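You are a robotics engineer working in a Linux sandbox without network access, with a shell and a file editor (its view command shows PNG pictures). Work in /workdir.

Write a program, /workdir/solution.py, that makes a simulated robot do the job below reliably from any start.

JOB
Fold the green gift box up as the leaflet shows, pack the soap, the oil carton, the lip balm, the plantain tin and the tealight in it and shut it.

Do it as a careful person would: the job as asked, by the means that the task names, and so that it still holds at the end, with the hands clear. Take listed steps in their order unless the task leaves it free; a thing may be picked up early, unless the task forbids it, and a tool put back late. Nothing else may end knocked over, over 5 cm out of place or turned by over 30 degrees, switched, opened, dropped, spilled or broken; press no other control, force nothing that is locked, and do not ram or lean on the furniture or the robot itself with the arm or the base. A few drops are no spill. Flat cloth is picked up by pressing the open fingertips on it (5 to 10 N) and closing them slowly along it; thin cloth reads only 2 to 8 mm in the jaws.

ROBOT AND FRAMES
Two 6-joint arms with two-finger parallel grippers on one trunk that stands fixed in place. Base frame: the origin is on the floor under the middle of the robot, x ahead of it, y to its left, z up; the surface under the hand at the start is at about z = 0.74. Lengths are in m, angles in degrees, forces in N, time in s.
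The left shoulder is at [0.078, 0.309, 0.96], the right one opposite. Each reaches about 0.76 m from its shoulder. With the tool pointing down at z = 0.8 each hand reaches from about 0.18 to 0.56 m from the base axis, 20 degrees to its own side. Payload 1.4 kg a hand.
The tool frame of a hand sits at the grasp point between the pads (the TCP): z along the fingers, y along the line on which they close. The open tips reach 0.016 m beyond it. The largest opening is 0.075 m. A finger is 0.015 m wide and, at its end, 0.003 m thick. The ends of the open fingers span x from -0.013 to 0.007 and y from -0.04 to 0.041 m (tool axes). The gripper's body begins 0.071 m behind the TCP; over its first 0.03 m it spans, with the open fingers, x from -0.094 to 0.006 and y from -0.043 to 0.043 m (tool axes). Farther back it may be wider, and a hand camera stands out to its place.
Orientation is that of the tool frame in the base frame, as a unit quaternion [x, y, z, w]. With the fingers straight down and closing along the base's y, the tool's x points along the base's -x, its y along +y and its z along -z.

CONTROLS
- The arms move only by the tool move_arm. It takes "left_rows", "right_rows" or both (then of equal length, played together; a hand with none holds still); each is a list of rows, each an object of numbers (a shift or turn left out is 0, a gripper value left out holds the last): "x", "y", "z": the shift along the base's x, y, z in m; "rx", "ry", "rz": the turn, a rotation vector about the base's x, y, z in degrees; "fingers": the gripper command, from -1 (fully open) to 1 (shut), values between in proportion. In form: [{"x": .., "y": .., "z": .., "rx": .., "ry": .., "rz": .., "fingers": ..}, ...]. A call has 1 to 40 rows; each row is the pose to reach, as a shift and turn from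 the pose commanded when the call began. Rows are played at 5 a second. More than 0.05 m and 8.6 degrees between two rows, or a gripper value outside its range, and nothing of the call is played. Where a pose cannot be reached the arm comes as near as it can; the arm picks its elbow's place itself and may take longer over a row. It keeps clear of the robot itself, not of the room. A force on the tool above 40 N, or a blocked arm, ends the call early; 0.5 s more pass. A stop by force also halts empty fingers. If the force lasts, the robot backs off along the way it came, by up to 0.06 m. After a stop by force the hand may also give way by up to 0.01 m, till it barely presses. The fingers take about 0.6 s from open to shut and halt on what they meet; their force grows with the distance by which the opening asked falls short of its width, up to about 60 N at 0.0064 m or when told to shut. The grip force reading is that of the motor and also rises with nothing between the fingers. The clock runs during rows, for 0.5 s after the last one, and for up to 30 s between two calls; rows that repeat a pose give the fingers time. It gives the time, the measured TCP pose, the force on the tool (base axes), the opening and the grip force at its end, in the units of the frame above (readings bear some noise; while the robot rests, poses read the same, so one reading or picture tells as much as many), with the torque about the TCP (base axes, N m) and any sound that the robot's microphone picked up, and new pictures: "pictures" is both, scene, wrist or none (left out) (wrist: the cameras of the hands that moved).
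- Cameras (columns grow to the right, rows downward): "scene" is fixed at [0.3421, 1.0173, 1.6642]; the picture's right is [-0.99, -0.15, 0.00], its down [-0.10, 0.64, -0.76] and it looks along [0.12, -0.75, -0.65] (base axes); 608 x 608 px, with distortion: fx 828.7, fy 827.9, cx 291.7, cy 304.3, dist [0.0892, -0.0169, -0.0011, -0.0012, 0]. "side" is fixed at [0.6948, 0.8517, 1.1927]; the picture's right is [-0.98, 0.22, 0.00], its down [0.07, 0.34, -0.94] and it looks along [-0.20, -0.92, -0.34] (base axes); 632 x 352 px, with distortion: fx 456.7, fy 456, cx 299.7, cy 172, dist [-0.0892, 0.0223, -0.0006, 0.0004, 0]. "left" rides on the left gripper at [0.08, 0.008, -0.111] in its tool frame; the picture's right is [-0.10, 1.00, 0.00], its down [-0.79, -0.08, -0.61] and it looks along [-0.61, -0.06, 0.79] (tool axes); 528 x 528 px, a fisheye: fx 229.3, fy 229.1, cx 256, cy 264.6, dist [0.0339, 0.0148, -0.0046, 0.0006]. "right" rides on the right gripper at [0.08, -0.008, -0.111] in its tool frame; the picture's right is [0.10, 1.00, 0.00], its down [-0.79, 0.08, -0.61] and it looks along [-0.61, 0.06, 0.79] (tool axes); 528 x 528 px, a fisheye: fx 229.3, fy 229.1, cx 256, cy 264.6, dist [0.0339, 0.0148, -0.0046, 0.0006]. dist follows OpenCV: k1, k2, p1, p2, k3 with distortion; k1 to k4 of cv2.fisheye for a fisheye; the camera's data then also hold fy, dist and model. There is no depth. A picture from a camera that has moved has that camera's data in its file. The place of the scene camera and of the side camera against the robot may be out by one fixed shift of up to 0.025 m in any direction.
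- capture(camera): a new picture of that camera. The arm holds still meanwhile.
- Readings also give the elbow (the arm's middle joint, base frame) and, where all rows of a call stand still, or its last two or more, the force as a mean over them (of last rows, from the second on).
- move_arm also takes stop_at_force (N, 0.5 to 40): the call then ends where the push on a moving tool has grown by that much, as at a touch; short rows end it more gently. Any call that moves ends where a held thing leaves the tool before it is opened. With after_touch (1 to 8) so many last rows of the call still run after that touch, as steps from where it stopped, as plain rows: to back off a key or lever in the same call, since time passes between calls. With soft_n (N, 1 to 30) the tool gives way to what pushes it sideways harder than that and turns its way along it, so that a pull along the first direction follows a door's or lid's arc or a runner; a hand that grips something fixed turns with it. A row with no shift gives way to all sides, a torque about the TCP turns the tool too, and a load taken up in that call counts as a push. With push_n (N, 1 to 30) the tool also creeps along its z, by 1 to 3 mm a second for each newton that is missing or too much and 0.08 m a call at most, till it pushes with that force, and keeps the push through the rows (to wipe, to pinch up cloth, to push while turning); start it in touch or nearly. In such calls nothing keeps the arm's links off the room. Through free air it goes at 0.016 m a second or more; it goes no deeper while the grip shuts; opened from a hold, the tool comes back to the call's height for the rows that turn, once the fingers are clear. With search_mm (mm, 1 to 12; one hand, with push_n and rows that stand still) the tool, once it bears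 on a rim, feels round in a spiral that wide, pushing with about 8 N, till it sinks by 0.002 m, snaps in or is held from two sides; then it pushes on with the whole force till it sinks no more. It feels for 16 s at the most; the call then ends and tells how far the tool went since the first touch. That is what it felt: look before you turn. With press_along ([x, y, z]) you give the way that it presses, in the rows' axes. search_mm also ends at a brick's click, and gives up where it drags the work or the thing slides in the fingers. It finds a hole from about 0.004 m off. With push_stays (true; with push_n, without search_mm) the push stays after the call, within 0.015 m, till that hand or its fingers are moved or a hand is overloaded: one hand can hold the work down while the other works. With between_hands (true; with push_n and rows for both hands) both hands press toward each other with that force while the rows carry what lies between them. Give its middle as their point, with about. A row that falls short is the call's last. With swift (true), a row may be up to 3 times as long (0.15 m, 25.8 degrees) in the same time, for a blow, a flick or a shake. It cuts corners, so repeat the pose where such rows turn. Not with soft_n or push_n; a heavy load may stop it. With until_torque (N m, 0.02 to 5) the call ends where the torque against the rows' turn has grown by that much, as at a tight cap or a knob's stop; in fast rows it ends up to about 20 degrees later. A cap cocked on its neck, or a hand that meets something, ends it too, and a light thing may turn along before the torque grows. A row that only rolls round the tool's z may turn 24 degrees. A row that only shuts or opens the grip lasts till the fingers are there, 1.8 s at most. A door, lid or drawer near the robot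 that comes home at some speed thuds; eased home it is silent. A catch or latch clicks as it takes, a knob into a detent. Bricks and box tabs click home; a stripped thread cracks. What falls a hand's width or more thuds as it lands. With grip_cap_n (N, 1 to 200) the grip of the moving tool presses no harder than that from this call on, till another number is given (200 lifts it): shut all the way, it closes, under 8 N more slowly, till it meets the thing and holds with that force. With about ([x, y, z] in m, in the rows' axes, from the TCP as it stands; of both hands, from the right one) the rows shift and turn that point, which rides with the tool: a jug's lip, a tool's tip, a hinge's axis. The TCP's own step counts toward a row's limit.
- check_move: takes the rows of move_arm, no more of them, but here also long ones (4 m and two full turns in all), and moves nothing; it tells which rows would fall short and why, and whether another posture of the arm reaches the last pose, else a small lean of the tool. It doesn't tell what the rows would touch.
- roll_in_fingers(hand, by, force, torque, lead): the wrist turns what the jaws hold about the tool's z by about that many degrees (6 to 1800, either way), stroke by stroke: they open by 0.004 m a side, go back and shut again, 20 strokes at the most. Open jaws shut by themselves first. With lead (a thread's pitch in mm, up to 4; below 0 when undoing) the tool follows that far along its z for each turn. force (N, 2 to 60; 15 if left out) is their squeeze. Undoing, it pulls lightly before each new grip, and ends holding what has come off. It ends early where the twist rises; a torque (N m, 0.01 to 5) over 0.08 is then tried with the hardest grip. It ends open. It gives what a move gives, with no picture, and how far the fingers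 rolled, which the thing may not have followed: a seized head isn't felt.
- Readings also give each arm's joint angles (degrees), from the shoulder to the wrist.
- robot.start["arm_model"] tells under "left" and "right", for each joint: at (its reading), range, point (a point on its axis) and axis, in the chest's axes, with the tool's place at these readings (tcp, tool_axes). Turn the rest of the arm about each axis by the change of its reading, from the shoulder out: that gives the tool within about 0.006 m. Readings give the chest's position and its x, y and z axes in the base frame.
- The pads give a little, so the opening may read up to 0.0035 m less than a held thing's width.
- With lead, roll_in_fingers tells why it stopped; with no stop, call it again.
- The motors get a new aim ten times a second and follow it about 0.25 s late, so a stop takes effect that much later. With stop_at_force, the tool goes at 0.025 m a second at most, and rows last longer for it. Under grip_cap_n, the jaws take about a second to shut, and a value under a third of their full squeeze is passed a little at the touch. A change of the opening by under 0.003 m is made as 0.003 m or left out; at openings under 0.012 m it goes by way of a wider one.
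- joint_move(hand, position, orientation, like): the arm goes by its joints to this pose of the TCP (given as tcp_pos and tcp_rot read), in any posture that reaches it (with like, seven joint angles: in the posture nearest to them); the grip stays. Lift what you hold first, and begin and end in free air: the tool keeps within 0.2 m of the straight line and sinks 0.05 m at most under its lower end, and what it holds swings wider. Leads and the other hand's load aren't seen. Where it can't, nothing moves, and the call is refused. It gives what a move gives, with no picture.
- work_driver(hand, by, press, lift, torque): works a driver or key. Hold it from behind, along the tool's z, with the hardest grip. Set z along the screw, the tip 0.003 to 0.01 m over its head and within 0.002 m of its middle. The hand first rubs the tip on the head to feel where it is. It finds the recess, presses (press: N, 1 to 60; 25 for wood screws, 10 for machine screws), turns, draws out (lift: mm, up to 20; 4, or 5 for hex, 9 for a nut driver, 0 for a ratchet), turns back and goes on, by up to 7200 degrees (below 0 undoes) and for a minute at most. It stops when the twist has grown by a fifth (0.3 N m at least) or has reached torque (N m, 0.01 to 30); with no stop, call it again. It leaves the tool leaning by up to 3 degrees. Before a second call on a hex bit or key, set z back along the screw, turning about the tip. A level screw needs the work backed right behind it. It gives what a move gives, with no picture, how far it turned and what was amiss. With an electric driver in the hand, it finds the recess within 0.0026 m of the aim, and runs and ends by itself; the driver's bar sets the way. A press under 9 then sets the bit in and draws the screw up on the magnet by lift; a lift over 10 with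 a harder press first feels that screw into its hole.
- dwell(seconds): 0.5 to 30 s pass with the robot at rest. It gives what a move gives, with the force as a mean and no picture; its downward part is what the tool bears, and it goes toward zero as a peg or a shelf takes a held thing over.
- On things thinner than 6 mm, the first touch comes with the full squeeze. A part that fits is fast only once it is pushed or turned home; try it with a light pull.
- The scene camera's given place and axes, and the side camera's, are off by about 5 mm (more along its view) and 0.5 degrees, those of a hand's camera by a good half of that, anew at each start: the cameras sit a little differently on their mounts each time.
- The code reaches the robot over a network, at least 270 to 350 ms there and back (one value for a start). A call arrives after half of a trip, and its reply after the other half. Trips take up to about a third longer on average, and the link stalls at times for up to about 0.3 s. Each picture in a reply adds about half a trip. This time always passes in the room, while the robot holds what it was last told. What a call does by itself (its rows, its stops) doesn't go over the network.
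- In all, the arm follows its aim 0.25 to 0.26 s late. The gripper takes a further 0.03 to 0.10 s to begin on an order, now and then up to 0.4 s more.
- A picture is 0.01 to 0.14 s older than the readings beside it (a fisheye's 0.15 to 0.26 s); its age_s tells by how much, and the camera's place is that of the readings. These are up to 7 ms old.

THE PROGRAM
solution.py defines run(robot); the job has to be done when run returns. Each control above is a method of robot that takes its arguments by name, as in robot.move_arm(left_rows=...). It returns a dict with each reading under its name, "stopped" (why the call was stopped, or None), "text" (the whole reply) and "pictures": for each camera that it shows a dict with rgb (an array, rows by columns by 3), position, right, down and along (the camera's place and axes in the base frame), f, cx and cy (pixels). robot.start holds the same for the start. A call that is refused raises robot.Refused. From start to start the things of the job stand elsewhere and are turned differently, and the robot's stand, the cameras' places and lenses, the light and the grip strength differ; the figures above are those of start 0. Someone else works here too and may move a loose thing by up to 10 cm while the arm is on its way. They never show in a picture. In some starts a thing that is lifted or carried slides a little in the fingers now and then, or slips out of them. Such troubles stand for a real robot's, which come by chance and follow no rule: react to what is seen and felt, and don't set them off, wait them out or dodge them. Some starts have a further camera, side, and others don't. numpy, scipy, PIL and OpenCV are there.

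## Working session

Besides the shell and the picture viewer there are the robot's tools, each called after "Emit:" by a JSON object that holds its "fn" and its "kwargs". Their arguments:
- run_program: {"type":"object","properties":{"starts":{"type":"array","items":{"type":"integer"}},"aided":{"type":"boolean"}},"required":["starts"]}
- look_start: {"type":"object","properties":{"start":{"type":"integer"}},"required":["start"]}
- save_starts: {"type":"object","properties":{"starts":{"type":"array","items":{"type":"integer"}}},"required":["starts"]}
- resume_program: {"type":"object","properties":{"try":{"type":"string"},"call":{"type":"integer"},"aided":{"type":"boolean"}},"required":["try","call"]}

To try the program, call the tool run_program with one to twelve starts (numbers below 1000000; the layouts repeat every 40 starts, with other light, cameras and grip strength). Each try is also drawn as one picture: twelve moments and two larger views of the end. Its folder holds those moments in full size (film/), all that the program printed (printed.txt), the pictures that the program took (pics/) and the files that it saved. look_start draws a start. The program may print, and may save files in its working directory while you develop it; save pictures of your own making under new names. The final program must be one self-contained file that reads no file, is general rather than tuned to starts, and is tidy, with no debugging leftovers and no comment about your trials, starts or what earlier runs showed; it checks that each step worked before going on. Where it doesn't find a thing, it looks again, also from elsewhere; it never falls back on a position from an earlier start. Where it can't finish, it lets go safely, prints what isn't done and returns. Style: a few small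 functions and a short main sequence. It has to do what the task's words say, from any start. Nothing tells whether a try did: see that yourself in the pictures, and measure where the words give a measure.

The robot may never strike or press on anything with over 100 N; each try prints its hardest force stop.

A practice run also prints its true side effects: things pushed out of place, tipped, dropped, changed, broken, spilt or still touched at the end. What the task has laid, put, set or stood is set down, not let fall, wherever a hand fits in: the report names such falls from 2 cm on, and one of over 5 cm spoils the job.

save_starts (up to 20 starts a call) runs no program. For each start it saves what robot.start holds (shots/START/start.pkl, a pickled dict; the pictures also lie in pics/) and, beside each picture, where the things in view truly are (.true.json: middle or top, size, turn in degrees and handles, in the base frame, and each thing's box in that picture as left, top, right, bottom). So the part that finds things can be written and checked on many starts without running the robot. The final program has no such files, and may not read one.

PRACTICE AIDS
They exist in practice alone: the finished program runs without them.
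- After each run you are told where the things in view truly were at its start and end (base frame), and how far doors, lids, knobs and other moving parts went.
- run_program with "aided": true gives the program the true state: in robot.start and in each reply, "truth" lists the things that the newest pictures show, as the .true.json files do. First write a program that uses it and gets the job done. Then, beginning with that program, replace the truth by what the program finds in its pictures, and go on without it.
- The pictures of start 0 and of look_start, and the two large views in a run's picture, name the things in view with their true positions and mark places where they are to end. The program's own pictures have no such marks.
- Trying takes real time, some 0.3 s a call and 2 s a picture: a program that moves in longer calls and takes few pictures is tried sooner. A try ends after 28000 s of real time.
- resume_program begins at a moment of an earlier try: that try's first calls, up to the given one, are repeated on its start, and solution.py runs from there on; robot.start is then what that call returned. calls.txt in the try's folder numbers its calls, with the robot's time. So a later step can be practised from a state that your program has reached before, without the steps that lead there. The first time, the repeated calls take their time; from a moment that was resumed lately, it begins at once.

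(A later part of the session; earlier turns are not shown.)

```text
truly, at the start (base frame, m): green gift box middle [0.49, -0.077, 0.741], turned 173.0 degrees; soap middle [0.436, 0.279, 0.75], turned 140.0 degrees; green gift box inside top [0.49, -0.079, 0.743], turned 173.0 degrees; oil carton middle [0.465, -0.492, 0.751], turned -94.0 degrees; lip balm middle [0.499, -0.42, 0.751], turned -168.0 degrees; plantain tin middle [0.418, 0.171, 0.749], turned -90.0 degrees; tealight middle [0.493, 0.168, 0.748], turned -20.0 degrees; lid middle [0.23, 0.66, 0.974], turned -140.0 degrees; lavender oil bottle middle [0.23, 0.66, 0.94], turned -140.0 degrees; green gift box right back ear middle [0.354, -0.152, 0.741], turned to 0.0 degrees (shut 90.0, open 0.0); green gift box right lid wing middle [0.354, -0.242, 0.741], turned to 0.0 degrees (shut 90.0, open 0.0); green gift box right side middle [0.365, -0.062, 0.741], turned to 0.0 degrees (shut 90.0, open 0.0); green gift box back wall middle [0.479, -0.168, 0.741], turned to -0.0 degrees (shut 90.0, open 0.0); eucalyptus oil bottle middle [0.23, 0.73, 0.94], turned 180.0 degrees; green gift box lid middle [0.469, -0.253, 0.741], turned to -0.0 degrees (shut 90.0, open 0.0); green gift box right front ear middle [0.377, 0.03, 0.741], turned to -0.0 degrees (shut 90.0, open 0.0)
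truly, at the end (base frame, m): green gift box middle [0.45, 0.008, 0.741], turned -179.0 degrees; soap middle [0.495, 0.025, 0.753], turned 91.0 degrees; green gift box inside top [0.45, 0.006, 0.743], turned -179.0 degrees; oil carton middle [0.495, -0.023, 0.754], turned -89.0 degrees; lip balm middle [0.405, -0.026, 0.754], turned -89.0 degrees; plantain tin middle [0.387, 0.025, 0.752], turned -129.0 degrees; tealight middle [0.432, 0.028, 0.751], turned -11.0 degrees; desk fan middle [0.491, 0.725, 1.099], turned -176.0 degrees; green gift box right front ear middle [0.376, 0.07, 0.766], turned to 89.6 degrees (shut 90.0, open 0.0); green gift box wall top middle [0.449, 0.071, 0.79], turned to 91.5 degrees (shut 90.0, open 0.0); green gift box right back ear middle [0.377, -0.057, 0.766], turned to 89.4 degrees (shut 90.0, open 0.0)
truly, parts that move: green gift box right back ear turns from 90 (shut) to 0 (open) degrees: 0 at the start, -10.8 to 150.1 on the way, 89.4 at the end; green gift box right lid wing turns from 90 (shut) to 0 (open) degrees: 0 at the start, 0 to 144.6 on the way, 87.9 at the end; green gift box right side turns from 90 (shut) to 0 (open) degrees: 0 at the start, 0 to 139.7 on the way, 89.8 at the end; green gift box back wall turns from 90 (shut) to 0 (open) degrees: -0 at the start, -1.2 to 90.5 on the way, 87.6 at the end; green gift box lid turns from 90 (shut) to 0 (open) degrees: -0 at the start, -0.1 to 95.4 on the way, 95.4 at the end; green gift box right front ear turns from 90 (shut) to 0 (open) degrees: -0 at the start, -10.8 to 149.3 on the way, 89.6 at the end; green gift box lid flap turns from 90 (shut) to 0 (open) degrees: 0 at the start, 0 to 120.1 on the way, 84.2 at the end; desk fan speed dial turns from 0 (shut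) to 120 (open) degrees: 0 at the start, 0 to 0 on the way, 0 at the end
The box is folded, packed and shut.

start 62: the program ran to its end; ended at 1857 s after 852 calls; force stops 1, the hardest at 40 N; side effects: none; picture: runs/089_start62/film.png
truly, at the start (base frame, m): green gift box middle [0.469, -0.05, 0.741], turned -180.0 degrees; soap middle [0.467, 0.307, 0.75], turned -104.0 degrees; green gift box inside top [0.469, -0.052, 0.743], turned -180.0 degrees; oil carton middle [0.472, -0.504, 0.751], turned -104.0 degrees; lip balm middle [0.469, -0.416, 0.751], turned 160.0 degrees; plantain tin middle [0.44, 0.172, 0.749], turned -157.0 degrees; tealight middle [0.538, 0.192, 0.748], turned 21.0 degrees; green gift box right lid wing middle [0.355, -0.231, 0.741], turned to 0.0 degrees (shut 90.0, open 0.0); lid middle [0.23, 0.66, 0.974], turned -140.0 degrees; lavender oil bottle middle [0.23, 0.66, 0.94], turned -140.0 degrees; green gift box right back ear middle [0.343, -0.142, 0.741], turned to 0.0 degrees (shut 90.0, open 0.0); green gift box lid middle [0.47, -0.228, 0.741], turned to -0.0 degrees (shut 90.0, open 0.0); green gift box lid flap middle [0.47, -0.309, 0.741], turned to 0.0 degrees (shut 90.0, open 0.0); green gift box back wall middle [0.469, -0.142, 0.741], turned to -0.0 degrees (shut 90.0, open 0.0); green gift box right side middle [0.343, -0.051, 0.741], turned to 0.0 degrees (shut 90.0, open 0.0); eucalyptus oil bottle middle [0.23, 0.73, 0.94], turned 180.0 degrees
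truly, at the end (base frame, m): green gift box middle [0.441, 0.009, 0.741], turned -179.0 degrees; soap middle [0.486, 0.025, 0.753], turned -89.0 degrees; green gift box inside top [0.441, 0.007, 0.743], turned -179.0 degrees; oil carton middle [0.481, -0.024, 0.754], turned -90.0 degrees; lip balm middle [0.394, -0.024, 0.754], turned 90.0 degrees; plantain tin middle [0.376, 0.023, 0.752], turned 75.0 degrees; tealight middle [0.423, 0.027, 0.751], turned -3.0 degrees; desk fan middle [0.491, 0.725, 1.099], turned -176.0 degrees; green gift box right front ear middle [0.367, 0.071, 0.766], turned to 89.6 degrees (shut 90.0, open 0.0); green gift box wall top middle [0.44, 0.072, 0.79], turned to 91.0 degrees (shut 90.0, open 0.0); green gift box right back ear middle [0.367, -0.056, 0.766], turned to 89.4 degrees (shut 90.0, open 0.0)
truly, parts that move: green gift box right lid wing turns from 90 (shut) to 0 (open) degrees: 0 at the start, 0 to 157.7 on the way, 90.9 at the end; green gift box right back ear turns from 90 (shut) to 0 (open) degrees: 0 at the start, -20.2 to 149.9 on the way, 89.4 at the end; green gift box lid turns from 90 (shut) to 0 (open) degrees: -0 at the start, -0.2 to 95.4 on the way, 95.4 at the end; green gift box lid flap turns from 90 (shut) to 0 (open) degrees: 0 at the start, 0 to 123.1 on the way, 84.2 at the end; green gift box back wall turns from 90 (shut) to 0 (open) degrees: -0 at the start, -0.8 to 90.5 on the way, 87.6 at the end; green gift box right side turns from 90 (shut) to 0 (open) degrees: 0 at the start, 0 to 143.3 on the way, 89.8 at the end; desk fan speed dial turns from 0 (shut) to 120 (open) degrees: 0 at the start, 0 to 0 on the way, 0 at the end; green gift box inner wall turns from 90 (shut) to 0 (open)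 degrees: -0 at the start, -0.2 to 109 on the way, 88.2 at the end
The box is folded, packed and shut.

start 79: the program ran to its end; ended at 3636 s after 1673 calls; force stops 0; side effects: none; picture: runs/089_start79/film.png
truly, at the start (base frame, m): green gift box middle [0.367, 0.033, 0.741], turned -177.0 degrees; soap middle [0.366, 0.426, 0.75], turned 10.0 degrees; green gift box inside top [0.367, 0.032, 0.743], turned -177.0 degrees; oil carton middle [0.37, -0.418, 0.751], turned 25.0 degrees; lip balm middle [0.334, -0.302, 0.751], turned -105.0 degrees; plantain tin middle [0.323, 0.286, 0.749], turned -173.0 degrees; tealight middle [0.444, 0.269, 0.748], turned 158.0 degrees; green gift box inner wall middle [0.359, 0.18, 0.741], turned to -0.0 degrees (shut 90.0, open 0.0); green gift box wall top middle [0.36, 0.152, 0.741], turned to -0.0 degrees (shut 90.0, open 0.0); green gift box right back ear middle [0.247, -0.064, 0.741], turned to 0.0 degrees (shut 90.0, open 0.0); green gift box front wall middle [0.362, 0.124, 0.741], turned to -0.0 degrees (shut 90.0, open 0.0); green gift box right lid wing middle [0.262, -0.153, 0.741], turned to 0.0 degrees (shut 90.0, open 0.0); green gift box right side middle [0.241, 0.026, 0.741], turned to 0.0 degrees (shut 90.0, open 0.0); green gift box back wall middle [0.372, -0.058, 0.741], turned to -0.0 degrees (shut 90.0, open 0.0); green gift box left front ear middle [0.488, 0.133, 0.741], turned to -0.0 degrees (shut 90.0, open 0.0); green gift box lid middle [0.377, -0.144, 0.741], turned to -0.0 degrees (shut 90.0, open 0.0)
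truly, at the end (base frame, m): green gift box middle [0.402, 0.002, 0.741], turned 178.0 degrees; green gift box inside top [0.402, 0.001, 0.743], turned 178.0 degrees; oil carton middle [0.442, -0.033, 0.754], turned 87.0 degrees; lip balm middle [0.355, -0.031, 0.754], turned -93.0 degrees; plantain tin middle [0.335, 0.023, 0.752], turned -174.0 degrees; tealight middle [0.386, 0.019, 0.751], turned 151.0 degrees; green gift box right front ear middle [0.333, 0.069, 0.766], turned to 89.6 degrees (shut 90.0, open 0.0); green gift box wall top middle [0.405, 0.066, 0.791], turned to 87.7 degrees (shut 90.0, open 0.0); green gift box right back ear middle [0.325, -0.058, 0.766], turned to 89.4 degrees (shut 90.0, open 0.0); green gift box front wall middle [0.405, 0.069, 0.766], turned to 89.4 degrees (shut 90.0, open 0.0); green gift box back wall middle [0.399, -0.065, 0.766], turned to 87.7 degrees (shut 90.0, open 0.0)
truly, parts that move: green gift box inner wall turns from 90 (shut) to 0 (open) degrees: -0 at the start, -1.3 to 109.5 on the way, 91.5 at the end; green gift box wall top turns from 90 (shut) to 0 (open) degrees: -0 at the start, -0.3 to 129.5 on the way, 87.7 at the end; green gift box right back ear turns from 90 (shut) to 0 (open) degrees: 0 at the start, -8.4 to 149.3 on the way, 89.4 at the end; green gift box front wall turns from 90 (shut) to 0 (open) degrees: -0 at the start, -1.1 to 91.7 on the way, 89.4 at the end; green gift box right lid wing turns from 90 (shut) to 0 (open) degrees: 0 at the start, 0 to 162.3 on the way, 92.9 at the end; green gift box right side turns from 90 (shut) to 0 (open) degrees: 0 at the start, 0 to 138.6 on the way, 89.8 at the end; green gift box back wall turns from 90 (shut) to 0 (open) degrees: -0 at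 the start, -0.5 to 90.5 on the way, 87.7 at the end; green gift box left front ear turns from 90 (shut) to 0 (open) degrees: -0 at the start, -26.9 to 143.9 on the way, 89.6 at the end
The box is folded, packed and shut.
```

```bash
cd /workdir; ls; wc -l src/*.py; cat ks.sh; cat lg.py | head -40
```

```text
__pycache__
box.py
brief.py
build.py
cam.py
coll.py
dev.py
finger.py
fit0.py
kin.py
ks.sh
last.sh
lg.py
lib.py
main.py
mock.py
mont.py
old
ops.py
ops_anchor.py
pics
plan.py
replay.py
runs
shots
solution.py
src
start0
steps.py
v
work.py
  244 src/1_base.py
  249 src/2_vision.py
  266 src/3_arms.py
  127 src/4_plan.py
  333 src/5_fold.py
  175 src/6_pack.py
  262 src/7_main.py
 1656 total
#!/bin/bash
# strokes summary: ks.sh [starts]
W=200 python3 lg.py '^[SXBwK]|STOP stopped.*force' $1 | sed -E 's/(box\([^)]*\)).*/\1/; s/\[[^]]*\]+//g' | awk '/^==/{printf "\n%s ",$2; next} /^S.*(crease|slide)/{printf "<%s %s %s %s %s %s %s> ", $3,$4,$5,$6,$7,$8,$9; next} /^S/{next} /^K/{if($2=="top"||$2=="flap") printf "%s%s%s %s; ", $3,$4,$5,$6; else printf "%s%s%s %s; ", $4,$5,$6,$7; next} /^m/{printf "[STOP %s %s] ",$2,$4; next} /^B/{printf "[B %s %s] ",$2,substr($0,length($0)-45); next} /^X/{printf "[X %s] ",substr($0,length($0)-70); next} {printf "%s", $0}' | sed 's/lean//g; s/sway/s/g; s/  */ /g; s/->/>/g; s/box//g'; echo
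"""lg.py REGEX [starts] [from-to]: lines of the newest run's logs"""
import sys,glob,re,os
n=os.environ.get("N") or sorted(glob.glob("/workdir/runs/*"))[-1].split("/")[-1][:3]
for d in sorted(glob.glob(f'/workdir/runs/{n}_*')):
    if len(sys.argv)>2 and sys.argv[2] and d.split('start')[-1] not in sys.argv[2].split(','): continue
    print('==',d[14:]); a,b=map(int,sys.argv[3].split('-')) if len(sys.argv)>3 else (0,9999); k=0
    for l in open(d+'/log.txt'):
        m=re.match(r'[mLS] (\d+)',l); k=int(m.group(1)) if m else k
        if re.search(sys.argv[1],l) and a<=k<=b: print(re.sub(r'\s+',' ',l).replace('[ ','[').replace(' ]',']')[:int(os.environ.get('W',170))])
```

```bash
cd /workdir; cat src/6_pack.py src/7_main.py
```

```text
# ---------------------------------------------------------------- packing

GRIP = 15


def things_to_pack():
    """Each with its colour, its length, width and height, and its place in the box."""
    return [Thing("soap", "yellow", (70, 44, 21), (49, 16)),
            Thing("oil carton", "purple", (84, 23, 22), (44, -32)),
            Thing("lip balm", "pink", (74, 23, 22), (-48, -32)),
            Thing("plantain tin", "blue", (40, 40, 19), (-64, 16)),
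            Thing("tealight", "yellow", (38, 38, 17), (-15, 16))]


def notice(thing, views, floor=0):
    """Updates a thing's place from the best of some pictures, if one shows it. Near hand cameras count most."""
    seen = [(fit - picture.fisheye * (np.linalg.norm(camera[:2, 3] - spot[:2]) / 1200 - 0.2), fit, spot)
            for picture, camera in views for fit, spot in thing.sightings(picture, camera, floor)]
    seen = [entry for entry in seen if min(entry[:2]) > 0.6]
    if seen:
        thing.spot = max(seen, key=lambda entry: entry[0])[2]
    return bool(seen)


def search(cell, things):
    """Looks for things, from more places if need be."""
    for x, y in ((280, 450), (380, 300), (420, 480), (360, 20)):
        cell.park()
        views = []
        for hand, arm in cell.arms.items():
            arm.travel(Way(pose([x, -y * hand, 960], rz(-30 * hand) @ DOWN), OPEN))
            views += cell.look(arm)
            arm.park()
        things = [thing for thing in things if not notice(thing, views)]
        if not things:
            return
    raise Failed(f"the {things[0].name} is nowhere to be seen")


def grip_at(spot, sway):
    """Ways that have the pads round a thing at a spot, some height above it."""
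    at = in_plane(on_table(*spot), (0, 0), 90, -1, sway)
    return lambda height, width: Way(at(0, 11 + height, 0, width, 0).pose @ pose([0, 0, 8]), width)


def best_grip(cell, thing, goal):
    """The hand, the turn of the grip on the thing and the tool's sway that suit both its place and its goal."""
    turns = range(0, 360, 20) if thing.round else (0, 180)
    options = [Option(hand, [grip_at(spot, sway)(height, thing.width + room_) for height in (0, 70)
                             for spot, room_ in ((thing.spot + [0, 0, turn], 20), (goal, 8))],
                      0.3 * abs(sway) + 0.03 * abs((thing.spot[2] + turn - goal[2] + 180) % 360 - 180), (turn, sway))
               for hand, turn, sway in product(NAME, turns, range(-30, 31, 10))]
    found = ranked(options, obstacles(cell, [thing.name])) or ranked(options)
    return found[0][1] if found else None


def holding(arm, thing):
    return abs(arm.width() - thing.width + 1) < 5


def floor_at(cell, spot):
    """How far above the table a thing lies at a spot."""
    u, v, _ = carry(np.linalg.inv(cell.box()), [*spot[:2], TABLE])
    return CARD if abs(u) < 100 and abs(v) < 66 else 0


def take(cell, thing, goal):
    """Picks a thing up. Returns the arm and the tool's sway."""
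    for _ in range(6):
        option, planned, floor = best_grip(cell, thing, goal), thing.spot, floor_at(cell, thing.spot)
        if not option:
            raise Failed(f"the {thing.name} is out of reach")
        arm, (turn, sway), wide = cell.arms[option.hand], option.style, thing.width + (12 if floor else 20)
        cell.arms[-arm.hand].park()
        arm.travel(grip_at(planned + [0, 0, turn], sway)(70, OPEN))
        if not notice(thing, cell.look(arm)[1:], floor):
            search(cell, [thing])
            continue
        turned = 0 if thing.round else (thing.spot[2] - planned[2] + 90) % 180 - 90
        if np.linalg.norm((thing.spot - planned)[:2]) > 20 or abs(turned) > 15:
            continue
        at = grip_at([*thing.spot[:2], planned[2] + turn + turned], sway)
        arm.move(at(55, wide), at(floor + 26, wide), step=12)
        arm.settle()
        arm.move(at(floor, wide), step=8)
        arm.settle()
        arm.move(at(floor, thing.width), at(floor, 0), wait=2, cap=GRIP)
        arm.move(at(floor + 30, 0), step=10, cap=GRIP)
        if holding(arm, thing):
            return arm, sway
        arm.move(at(floor, 0), at(floor, wide), at(60, wide), step=10, cap=GRIP)
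    raise Failed(f"the {thing.name} cannot be picked up")


def slip(arm, thing, view):
    """How far a held thing is off the middle of the pads, less what the hand's picture leaves in doubt."""
    middle = carry(arm.where(), [0, 0, 8])
    fit, spot = max(thing.sightings(*view, middle[2] - TABLE - 11), key=lambda seen: seen[0], default=(0, middle))
    off = spot[:2] - middle[:2]
    size = np.linalg.norm(off)
    return np.r_[off * (1 - 12 * (1 - fit) / size), 0] if fit > 0.5 and 12 * (1 - fit) < size < 35 else np.zeros(3)


def bring(cell, thing, goal):
    """Carries a thing to the spot that goal gives, sets it down and looks where it is."""
    arm, sway = take(cell, thing, goal())
    arm.travel(grip_at(goal(), sway)(70, 0), cap=GRIP)
    off = slip(arm, thing, cell.look(arm)[1])
    at, wide, floor = grip_at(goal() - off, sway), thing.width + 9, floor_at(cell, goal())
    if holding(arm, thing):
        for height in (floor + 28, floor + 5):
            arm.move(at(height, 0), step=8, cap=GRIP)
            arm.settle(cap=GRIP)
        arm.move(at(floor - 2, 0), wait=1, cap=GRIP)
        arm.move(at(floor - 1, wide), at(floor + 26, wide), at(70, wide), step=10, cap=GRIP)
    arm.move(at(70, OPEN))
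    if not notice(thing, cell.look(arm)[1:], floor):
        search(cell, [thing])


def distance(A, B):
    return np.linalg.norm(A[:, None, :2] - B[:, :2], axis=2).min()


def recheck(cell):
    """Finds anew the things that the scene camera shows to have moved."""
    cell.park()
    views, moved = cell.look(), []
    for thing in cell.things:
        before = thing.spot
        if notice(thing, views) and np.linalg.norm((thing.spot - before)[:2]) > 20:
            moved.append(thing)
        thing.spot = before
    if moved:
        search(cell, moved)


def clear_way(cell, stations):
    """Sets aside the things that the blank would meet on its way through some spots."""
    def in_the_way(thing, spot, margin):
        return distance(thing.rim(spot), swept) < margin - 25 or distance(thing.rim(spot), stays) < margin

    recheck(cell)
    route, outline = [cell.spot, *stations], carry(np.linalg.inv(cell.box()), cell.edges())
    swept = np.vstack([carry(on_table(*spot), outline) for a, b in zip(route, route[1:]) for spot in np.linspace(a, b, 6)])
    stays = np.vstack([carry(on_table(*spot), outline) for spot in stations])
    ys = [thing.spot[1] for thing in cell.things]
    grid = np.mgrid[cell.table_edge + 60:550:15, min(ys) - 60:max(ys) + 30:15].reshape(2, -1).T
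    for thing in sorted(cell.things, key=lambda thing: -abs(thing.spot[1])):
        for _ in range(3):
            if not in_the_way(thing, thing.spot, 28):
                break
            others = np.vstack([other.rim() for other in cell.things if other is not thing])
            spots = (np.array([x, y, yaw]) for x, y in sorted(grid, key=lambda p: np.hypot(*(p - thing.spot[:2])))
                     for yaw in (thing.spot[2], 0))
            free = next((spot for spot in spots if not in_the_way(thing, spot, 42)
                         and distance(thing.rim(spot), others) > 28 and best_grip(cell, thing, spot)), None)
            if free is None:
                break
            try:
                bring(cell, thing, lambda: free)
            except Blocked:
                cell.back_off()


def is_packed(cell, thing):
    """Whether a thing lies in the box, clear of where the wings and the flap come down."""
    u, v, _ = carry(np.linalg.inv(cell.box()), thing.rim()).T
    return abs(u).max() < 92 and -66 < v.min() and v.max() < 50


@until(is_packed, 5, "the {.name} is not in the box")
def pack(cell, thing):
    bring(cell, thing, lambda: np.array([*carry(cell.box(), [*thing.slot, 0])[:2], cell.spot[2]]))

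# ---------------------------------------------------------------- shutting

LID_ANGLES = {"back": range(0, 91, 6), "lid": range(0, 97, 6)}, {"flap": range(10, 95, 6)}


def lid_ways(cell, flip, sway):
    """Ways with the shut fingers near the lid's end, and with one near its hinge and one behind the back wall."""
    at = in_plane(cell.box(), (0, 0), -90, flip, sway)

    def point(back, lid, out, away):
        return carry(panel_poses({"back": back, "lid": lid})[INDEX["lid"]], [0, PANELS["lid"].hinge[1] - out, -away])[1:]

    def under_lid(back, lid, force=0, away=0, behind=0):
        v, z = point(back, lid, 94 + back / 8, away)
        return at(behind - v, z, -52, 0, INNER, (-force * sin(back), -force * cos(back)))

    def on_lid(back, lid, ahead=0, down=0, behind=0, away=0):
        v, z = point(back, lid, 52, away)
        lean = min(atan(z - 34, max(v + 68, 0)), 52) if back > 80 else 52
        width = min(np.hypot(z - 34, v + 68), 70) if back > 80 else np.clip(1.3 * (z - 32), 0, 66)
        return at(-v, z, -lean, width, INNER, (-ahead, down), (-behind, 0))

    return under_lid, on_lid


def flap_ways(cell, flip, sway):
    """Ways with the shut fingertips on the front wall's ridge, and on the flap's outer face."""
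    at = in_plane(cell.box(), (0, 0), 90, flip, sway)

    def on_ridge(height, force=0, out=0, lean=48):
        return at(61 + out, 54 + height, -lean, 0, 0, (-0.22 * force, force))

    def on_flap(lid, flap, force=0, away=0):
        poses = panel_poses({"back": 89, "lid": lid, "flap": flap})
        _, v, z = carry(poses[INDEX["flap"]], [0, -266, -2.5 - away])
        return at(v, z, -30, 0, 0, (-force, 0.15 * force))

    return on_ridge, on_flap


def shutting_styles(cell):
    """For each hand the best stance for shutting the lid, or None."""
    lid, flap = [], []
    for _, flip, sway in stances(range(-20, 21, 10)):
        (under_lid, on_lid), (on_ridge, _) = lid_ways(cell, flip, sway), flap_ways(cell, flip, sway)
        ways = [under_lid(0, 8, behind=55), under_lid(90, 36), on_lid(85, 15), on_lid(90, 45), on_lid(90, 90)]
        lid.append(Option(RIGHT, ways, abs(sway), (flip, sway)))
        flap.append(Option(LEFT, [on_ridge(0), on_ridge(70, out=45), on_ridge(0, lean=0)], abs(sway), (flip, sway)))
    found = {RIGHT: ranked(lid), LEFT: ranked(flap)}
    return {hand: best[0][1].style for hand, best in found.items()} if all(found.values()) else None


def lid_stances(cell, station):
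    """Both hands' stances for working the lid, once the box lies where there are any."""
    cell.park()
    if not shutting_styles(cell):
        slide(cell, station)
    styles = shutting_styles(cell)
    if not styles:
        raise Failed("the lid is out of reach")
    return styles


def hold_ridge(cell, station):
    """The left hand holds the box down by its front wall. Returns both hands' stances."""
    left, styles = cell.arms[LEFT], lid_stances(cell, station)
    approach(left, flap_ways(cell, *styles[LEFT])[0](40, out=25))
    on_ridge, _ = flap_ways(cell, *styles[LEFT])
    left.move(on_ridge(12), step=10)
    left.settle()
    left.move(*[on_ridge(height, force) for height, force in ((4, 0), (0, 0), (0, 4), (0, 17))])
    return styles


@until(lambda cell, station: fold_of(cell, "back") >= 54, 3, "the back wall is not up", LID_ANGLES)
def stand_back(cell, station):
    """Creases the back wall by pushing it upright by the lid and holding it there for a while."""
    styles, right = hold_ridge(cell, station), cell.arms[RIGHT]
    under_lid, _ = lid_ways(cell, *styles[RIGHT])
    right.travel(under_lid(0, 8, behind=55))
    right.move(under_lid(0, 8), step=15)
    right.guide(*[under_lid(back, 8 + 0.3 * back, 2) for back in np.linspace(0, 90, 8)[1:]], limit=16)
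    cell.angles.update(back=90, lid=35)
    cell.call("dwell", seconds=6)
    right.move(*[under_lid(back, 8 + 0.3 * back) for back in (75, 60, 45)], under_lid(35, 18, behind=40), step=20)
    cell.park()
    cell.look(None, {"back": range(8, 65, 4), "lid": range(0, 53, 4)})


def swing_lid(cell, on_lid):
    """Pushes the back wall upright by the lid."""
    right, start = cell.arms[RIGHT], np.array([cell.angles["back"], cell.angles["lid"]])
    end = np.array([90, max(start[1] + 6, 28)])
    right.travel(backed(on_lid(*start, away=25), 110))
    right.move(on_lid(*start, away=25), step=20)
    right.guide(*[on_lid(*start + k * (end - start), 4 * k) for k in np.linspace(0, 1, 5)], limit=16)
    cell.angles.update(back=90, lid=end[1])


def lower_lid(cell, on_lid, on_ridge):
    """Brings the lid down till the wings are in, takes the left hand off the ridge and looks at the flap."""
    left, right = cell.arms[LEFT], cell.arms[RIGHT]
    right.guide(on_lid(90, 38, 3, 1), on_lid(90, 46, 2, 3, 2), limit=16)
    right.move(on_lid(90, 48, 0, 3, 1), step=8, wait=1)
    left.move(on_ridge(0), on_ridge(6, out=8), on_ridge(25, out=60), on_ridge(65, out=50, lean=30), step=15)
    right.guide(on_lid(90, 57, 0, 4, 1), on_lid(90, 64, 0, 5, 1))
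    cell.angles["lid"] = 61
    cell.look(left, {"lid": range(37, 75, 3), "flap": range(30, 90, 5)})
    if cell.angles["lid"] < 48:
        raise Blocked("a wing is caught on a side")


def tuck_flap(cell, on_lid, on_flap):
    """The left hand bends the flap in behind the front wall while the right pushes against it."""
    left, right = cell.arms[LEFT], cell.arms[RIGHT]
    lid, flap, forward = cell.angles["lid"], cell.angles["flap"], cell.box()[:3, 1]
    stop, extra = right.miss(right.way.pose) @ forward, np.zeros(3)
    left.move(on_flap(lid, flap, away=12), step=12)
    left.settle()
    for low, bent, down in ((lid, flap, 4), (lid + 1, flap + 10, 3), (63, 82, 3), (64, 91, 3), (65, 99, 4), (66, 105, 4),
                            (67, 107, 5), (71, 107, 6), (75, 107, 7), (79, 106, 7)):
        low, bent = max(low, lid), max(bent, flap)
        force = min(0.14 * (bent - flap), 8)
        right.move(on_lid(90, max(low + 2, 64), 0, down, 1 + 0.7 * force))
        way, given = on_flap(low, bent, force), right.miss(right.way.pose) @ forward - stop + 0.4 * force
        extra = left.guide(way._replace(pose=pose(-given * forward) @ way.pose), extra=extra)
    right.move(on_lid(90, 84, 0, 8, 5), step=8)
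    left.move(on_flap(78, 108, 3), step=8)
    right.move(on_lid(90, 85, 0, 8, 2), step=8)
    left.move(on_flap(76, 100, away=6), on_flap(72, 100, away=25), step=10)


def see_lid(cell, on_ridge):
    cell.arms[LEFT].travel(on_ridge(70, out=55, lean=30))
    cell.look(cell.arms[LEFT], {"back": (50, 56, 62, 70, 80, 88), "lid": range(36, 97, 4)}, {"flap": range(10, 95, 6)})
    cell.park()


@until(lambda cell, station: fold_of(cell, "back") > 162, 4, "the lid's flap is not tucked in", LID_ANGLES)
def tuck_lid(cell, station):
    """Swings the lid over, tucks its flap in and holds it down for a while."""
    styles, right = hold_ridge(cell, station), cell.arms[RIGHT]
    (_, on_lid), (on_ridge, _) = lid_ways(cell, *styles[RIGHT]), flap_ways(cell, *styles[LEFT])
    swing_lid(cell, on_lid)
    lower_lid(cell, on_lid, on_ridge)
    on_ridge, on_flap = flap_ways(cell, *styles[LEFT])
    tuck_flap(cell, on_lid, on_flap)
    right.guide(*[on_lid(90, lid, 0, 8, 2) for lid in (88, 91, 92)])
    cell.call("dwell", seconds=10)
    right.move(*[on_lid(90, 90, away=away)._replace(width=OPEN) for away in (0, 15, 90)], step=12)
    right.park()
    see_lid(cell, on_ridge)


@until(lambda cell, station: fold_of(cell, "back") > 176, 2, "the lid is not quite down", LID_ANGLES)
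def press_lid(cell, station):
    """Presses the lid flush: one fingertip bears on the lid, the other comes to rest on the front wall."""
    left, style = cell.arms[LEFT], lid_stances(cell, station)[LEFT]
    approach(left, flap_ways(cell, *style)[0](70, out=25, lean=30))
    at = in_plane(cell.box(), (0, 0), 90, *style)
    left.move(at(63, 85, 0, 26, OUTER))
    left.settle()
    left.move(*[at(63, z, 0, 26, OUTER, (0, force), (0, force)) for z, force in ((70, 0), (60, 2), (54, 4), (52, 7))], step=8)
    cell.call("dwell", seconds=10)
    left.rise()
    see_lid(cell, flap_ways(cell, *style)[0])


# ---------------------------------------------------------------- the job

STATIONS = {"near side": (400, 10, 20, 90), "far side": (345, 10, 20, 30), "ears": (370, 0, 0, 25),
            "near wing": (420, 0, -15, 128), "final": (400, 0, 0, 108)}


def survey(cell):
    """Finds the blank and the things, and from them how far the table surely reaches."""
    cell.park()
    for _ in range(2):
        cell.look()
    things = things_to_pack()
    search(cell, things)
    cell.things = things
    cell.table_edge = min(cell.edges()[:, 0].min() + 12, *(thing.spot[0] - 25 for thing in things))


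def stations(cell, *names):
    """Where the box has to lie for some steps: within reach, and far enough from the table's edge."""
    return [np.array([max(x, cell.table_edge + least), y, yaw]) for x, y, yaw, least in map(STATIONS.get, names)]


def raise_sides(cell):
    for_near_side, for_far_side, _ = route = stations(cell, "near side", "far side", "ears")
    clear_way(cell, route)
    found = strokes(cell, "near side")
    if cell.spot[0] < 400 and (not found or found[0][0] < 8):
        crease(cell, "far side", 58, 150, for_far_side)
    crease(cell, "near side", 81, 150, for_near_side)
    if is_flat(cell, "far side"):
        slide(cell, for_far_side)
    crease(cell, "far side", 81, 150, for_far_side)


def turn_ears(cell):
    for_ears, _ = route = stations(cell, "ears", "final")
    clear_way(cell, route)
    for name in ("far front ear", "near front ear", "far back ear", "near back ear"):
        turn_ear(cell, name, for_ears)


def fold_front(cell):
    for_ears, _ = route = stations(cell, "ears", "final")
    clear_way(cell, route)
    crease(cell, "top", 64, 140, for_ears)
    raise_wall(cell, "front", for_ears)
    lock_front(cell)


def fold_lid(cell):
    for_ears, for_near_wing, final = route = stations(cell, "ears", "near wing", "final")
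    clear_way(cell, route)
    crease(cell, "far wing", 88, 160, for_ears)
    slide(cell, for_near_wing)
    crease(cell, "near wing", 88, 160, for_near_wing)
    crease(cell, "flap", 55, 122, final)
    raise_wall(cell, "back", final)
    stand_back(cell, final)


def pack_things(cell):
    recheck(cell)
    for thing in cell.things:
        pack(cell, thing)
    arm = cell.arms[LEFT]
    cell.park()
    arm.travel(grip_at([380, cell.spot[1], 0], 0)(120, OPEN))
    views = cell.look(arm)[1:]
    for thing in cell.things:
        notice(thing, views, CARD)
        pack(cell, thing)


def shut_lid(cell):
    final, = stations(cell, "final")
    tuck_lid(cell, final)
    press_lid(cell, final)


STEPS = {"finding the blank and the things": survey, "raising the sides": raise_sides, "turning the ears in": turn_ears,
         "locking the front wall": fold_front, "folding the lid": fold_lid, "packing": pack_things, "shutting": shut_lid}


def run(robot):
    cell, to_do = Cell(robot), list(STEPS)
    try:
        while to_do:
            STEPS[to_do[0]](cell)
            to_do.pop(0)
        print("The box is folded, packed and shut.")
    except (Failed, robot.Refused) as trouble:
        with suppress(Failed, robot.Refused):
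            cell.back_off()
        print(f"Stopped because {trouble}. Not done: {', '.join(to_do)}.")
```

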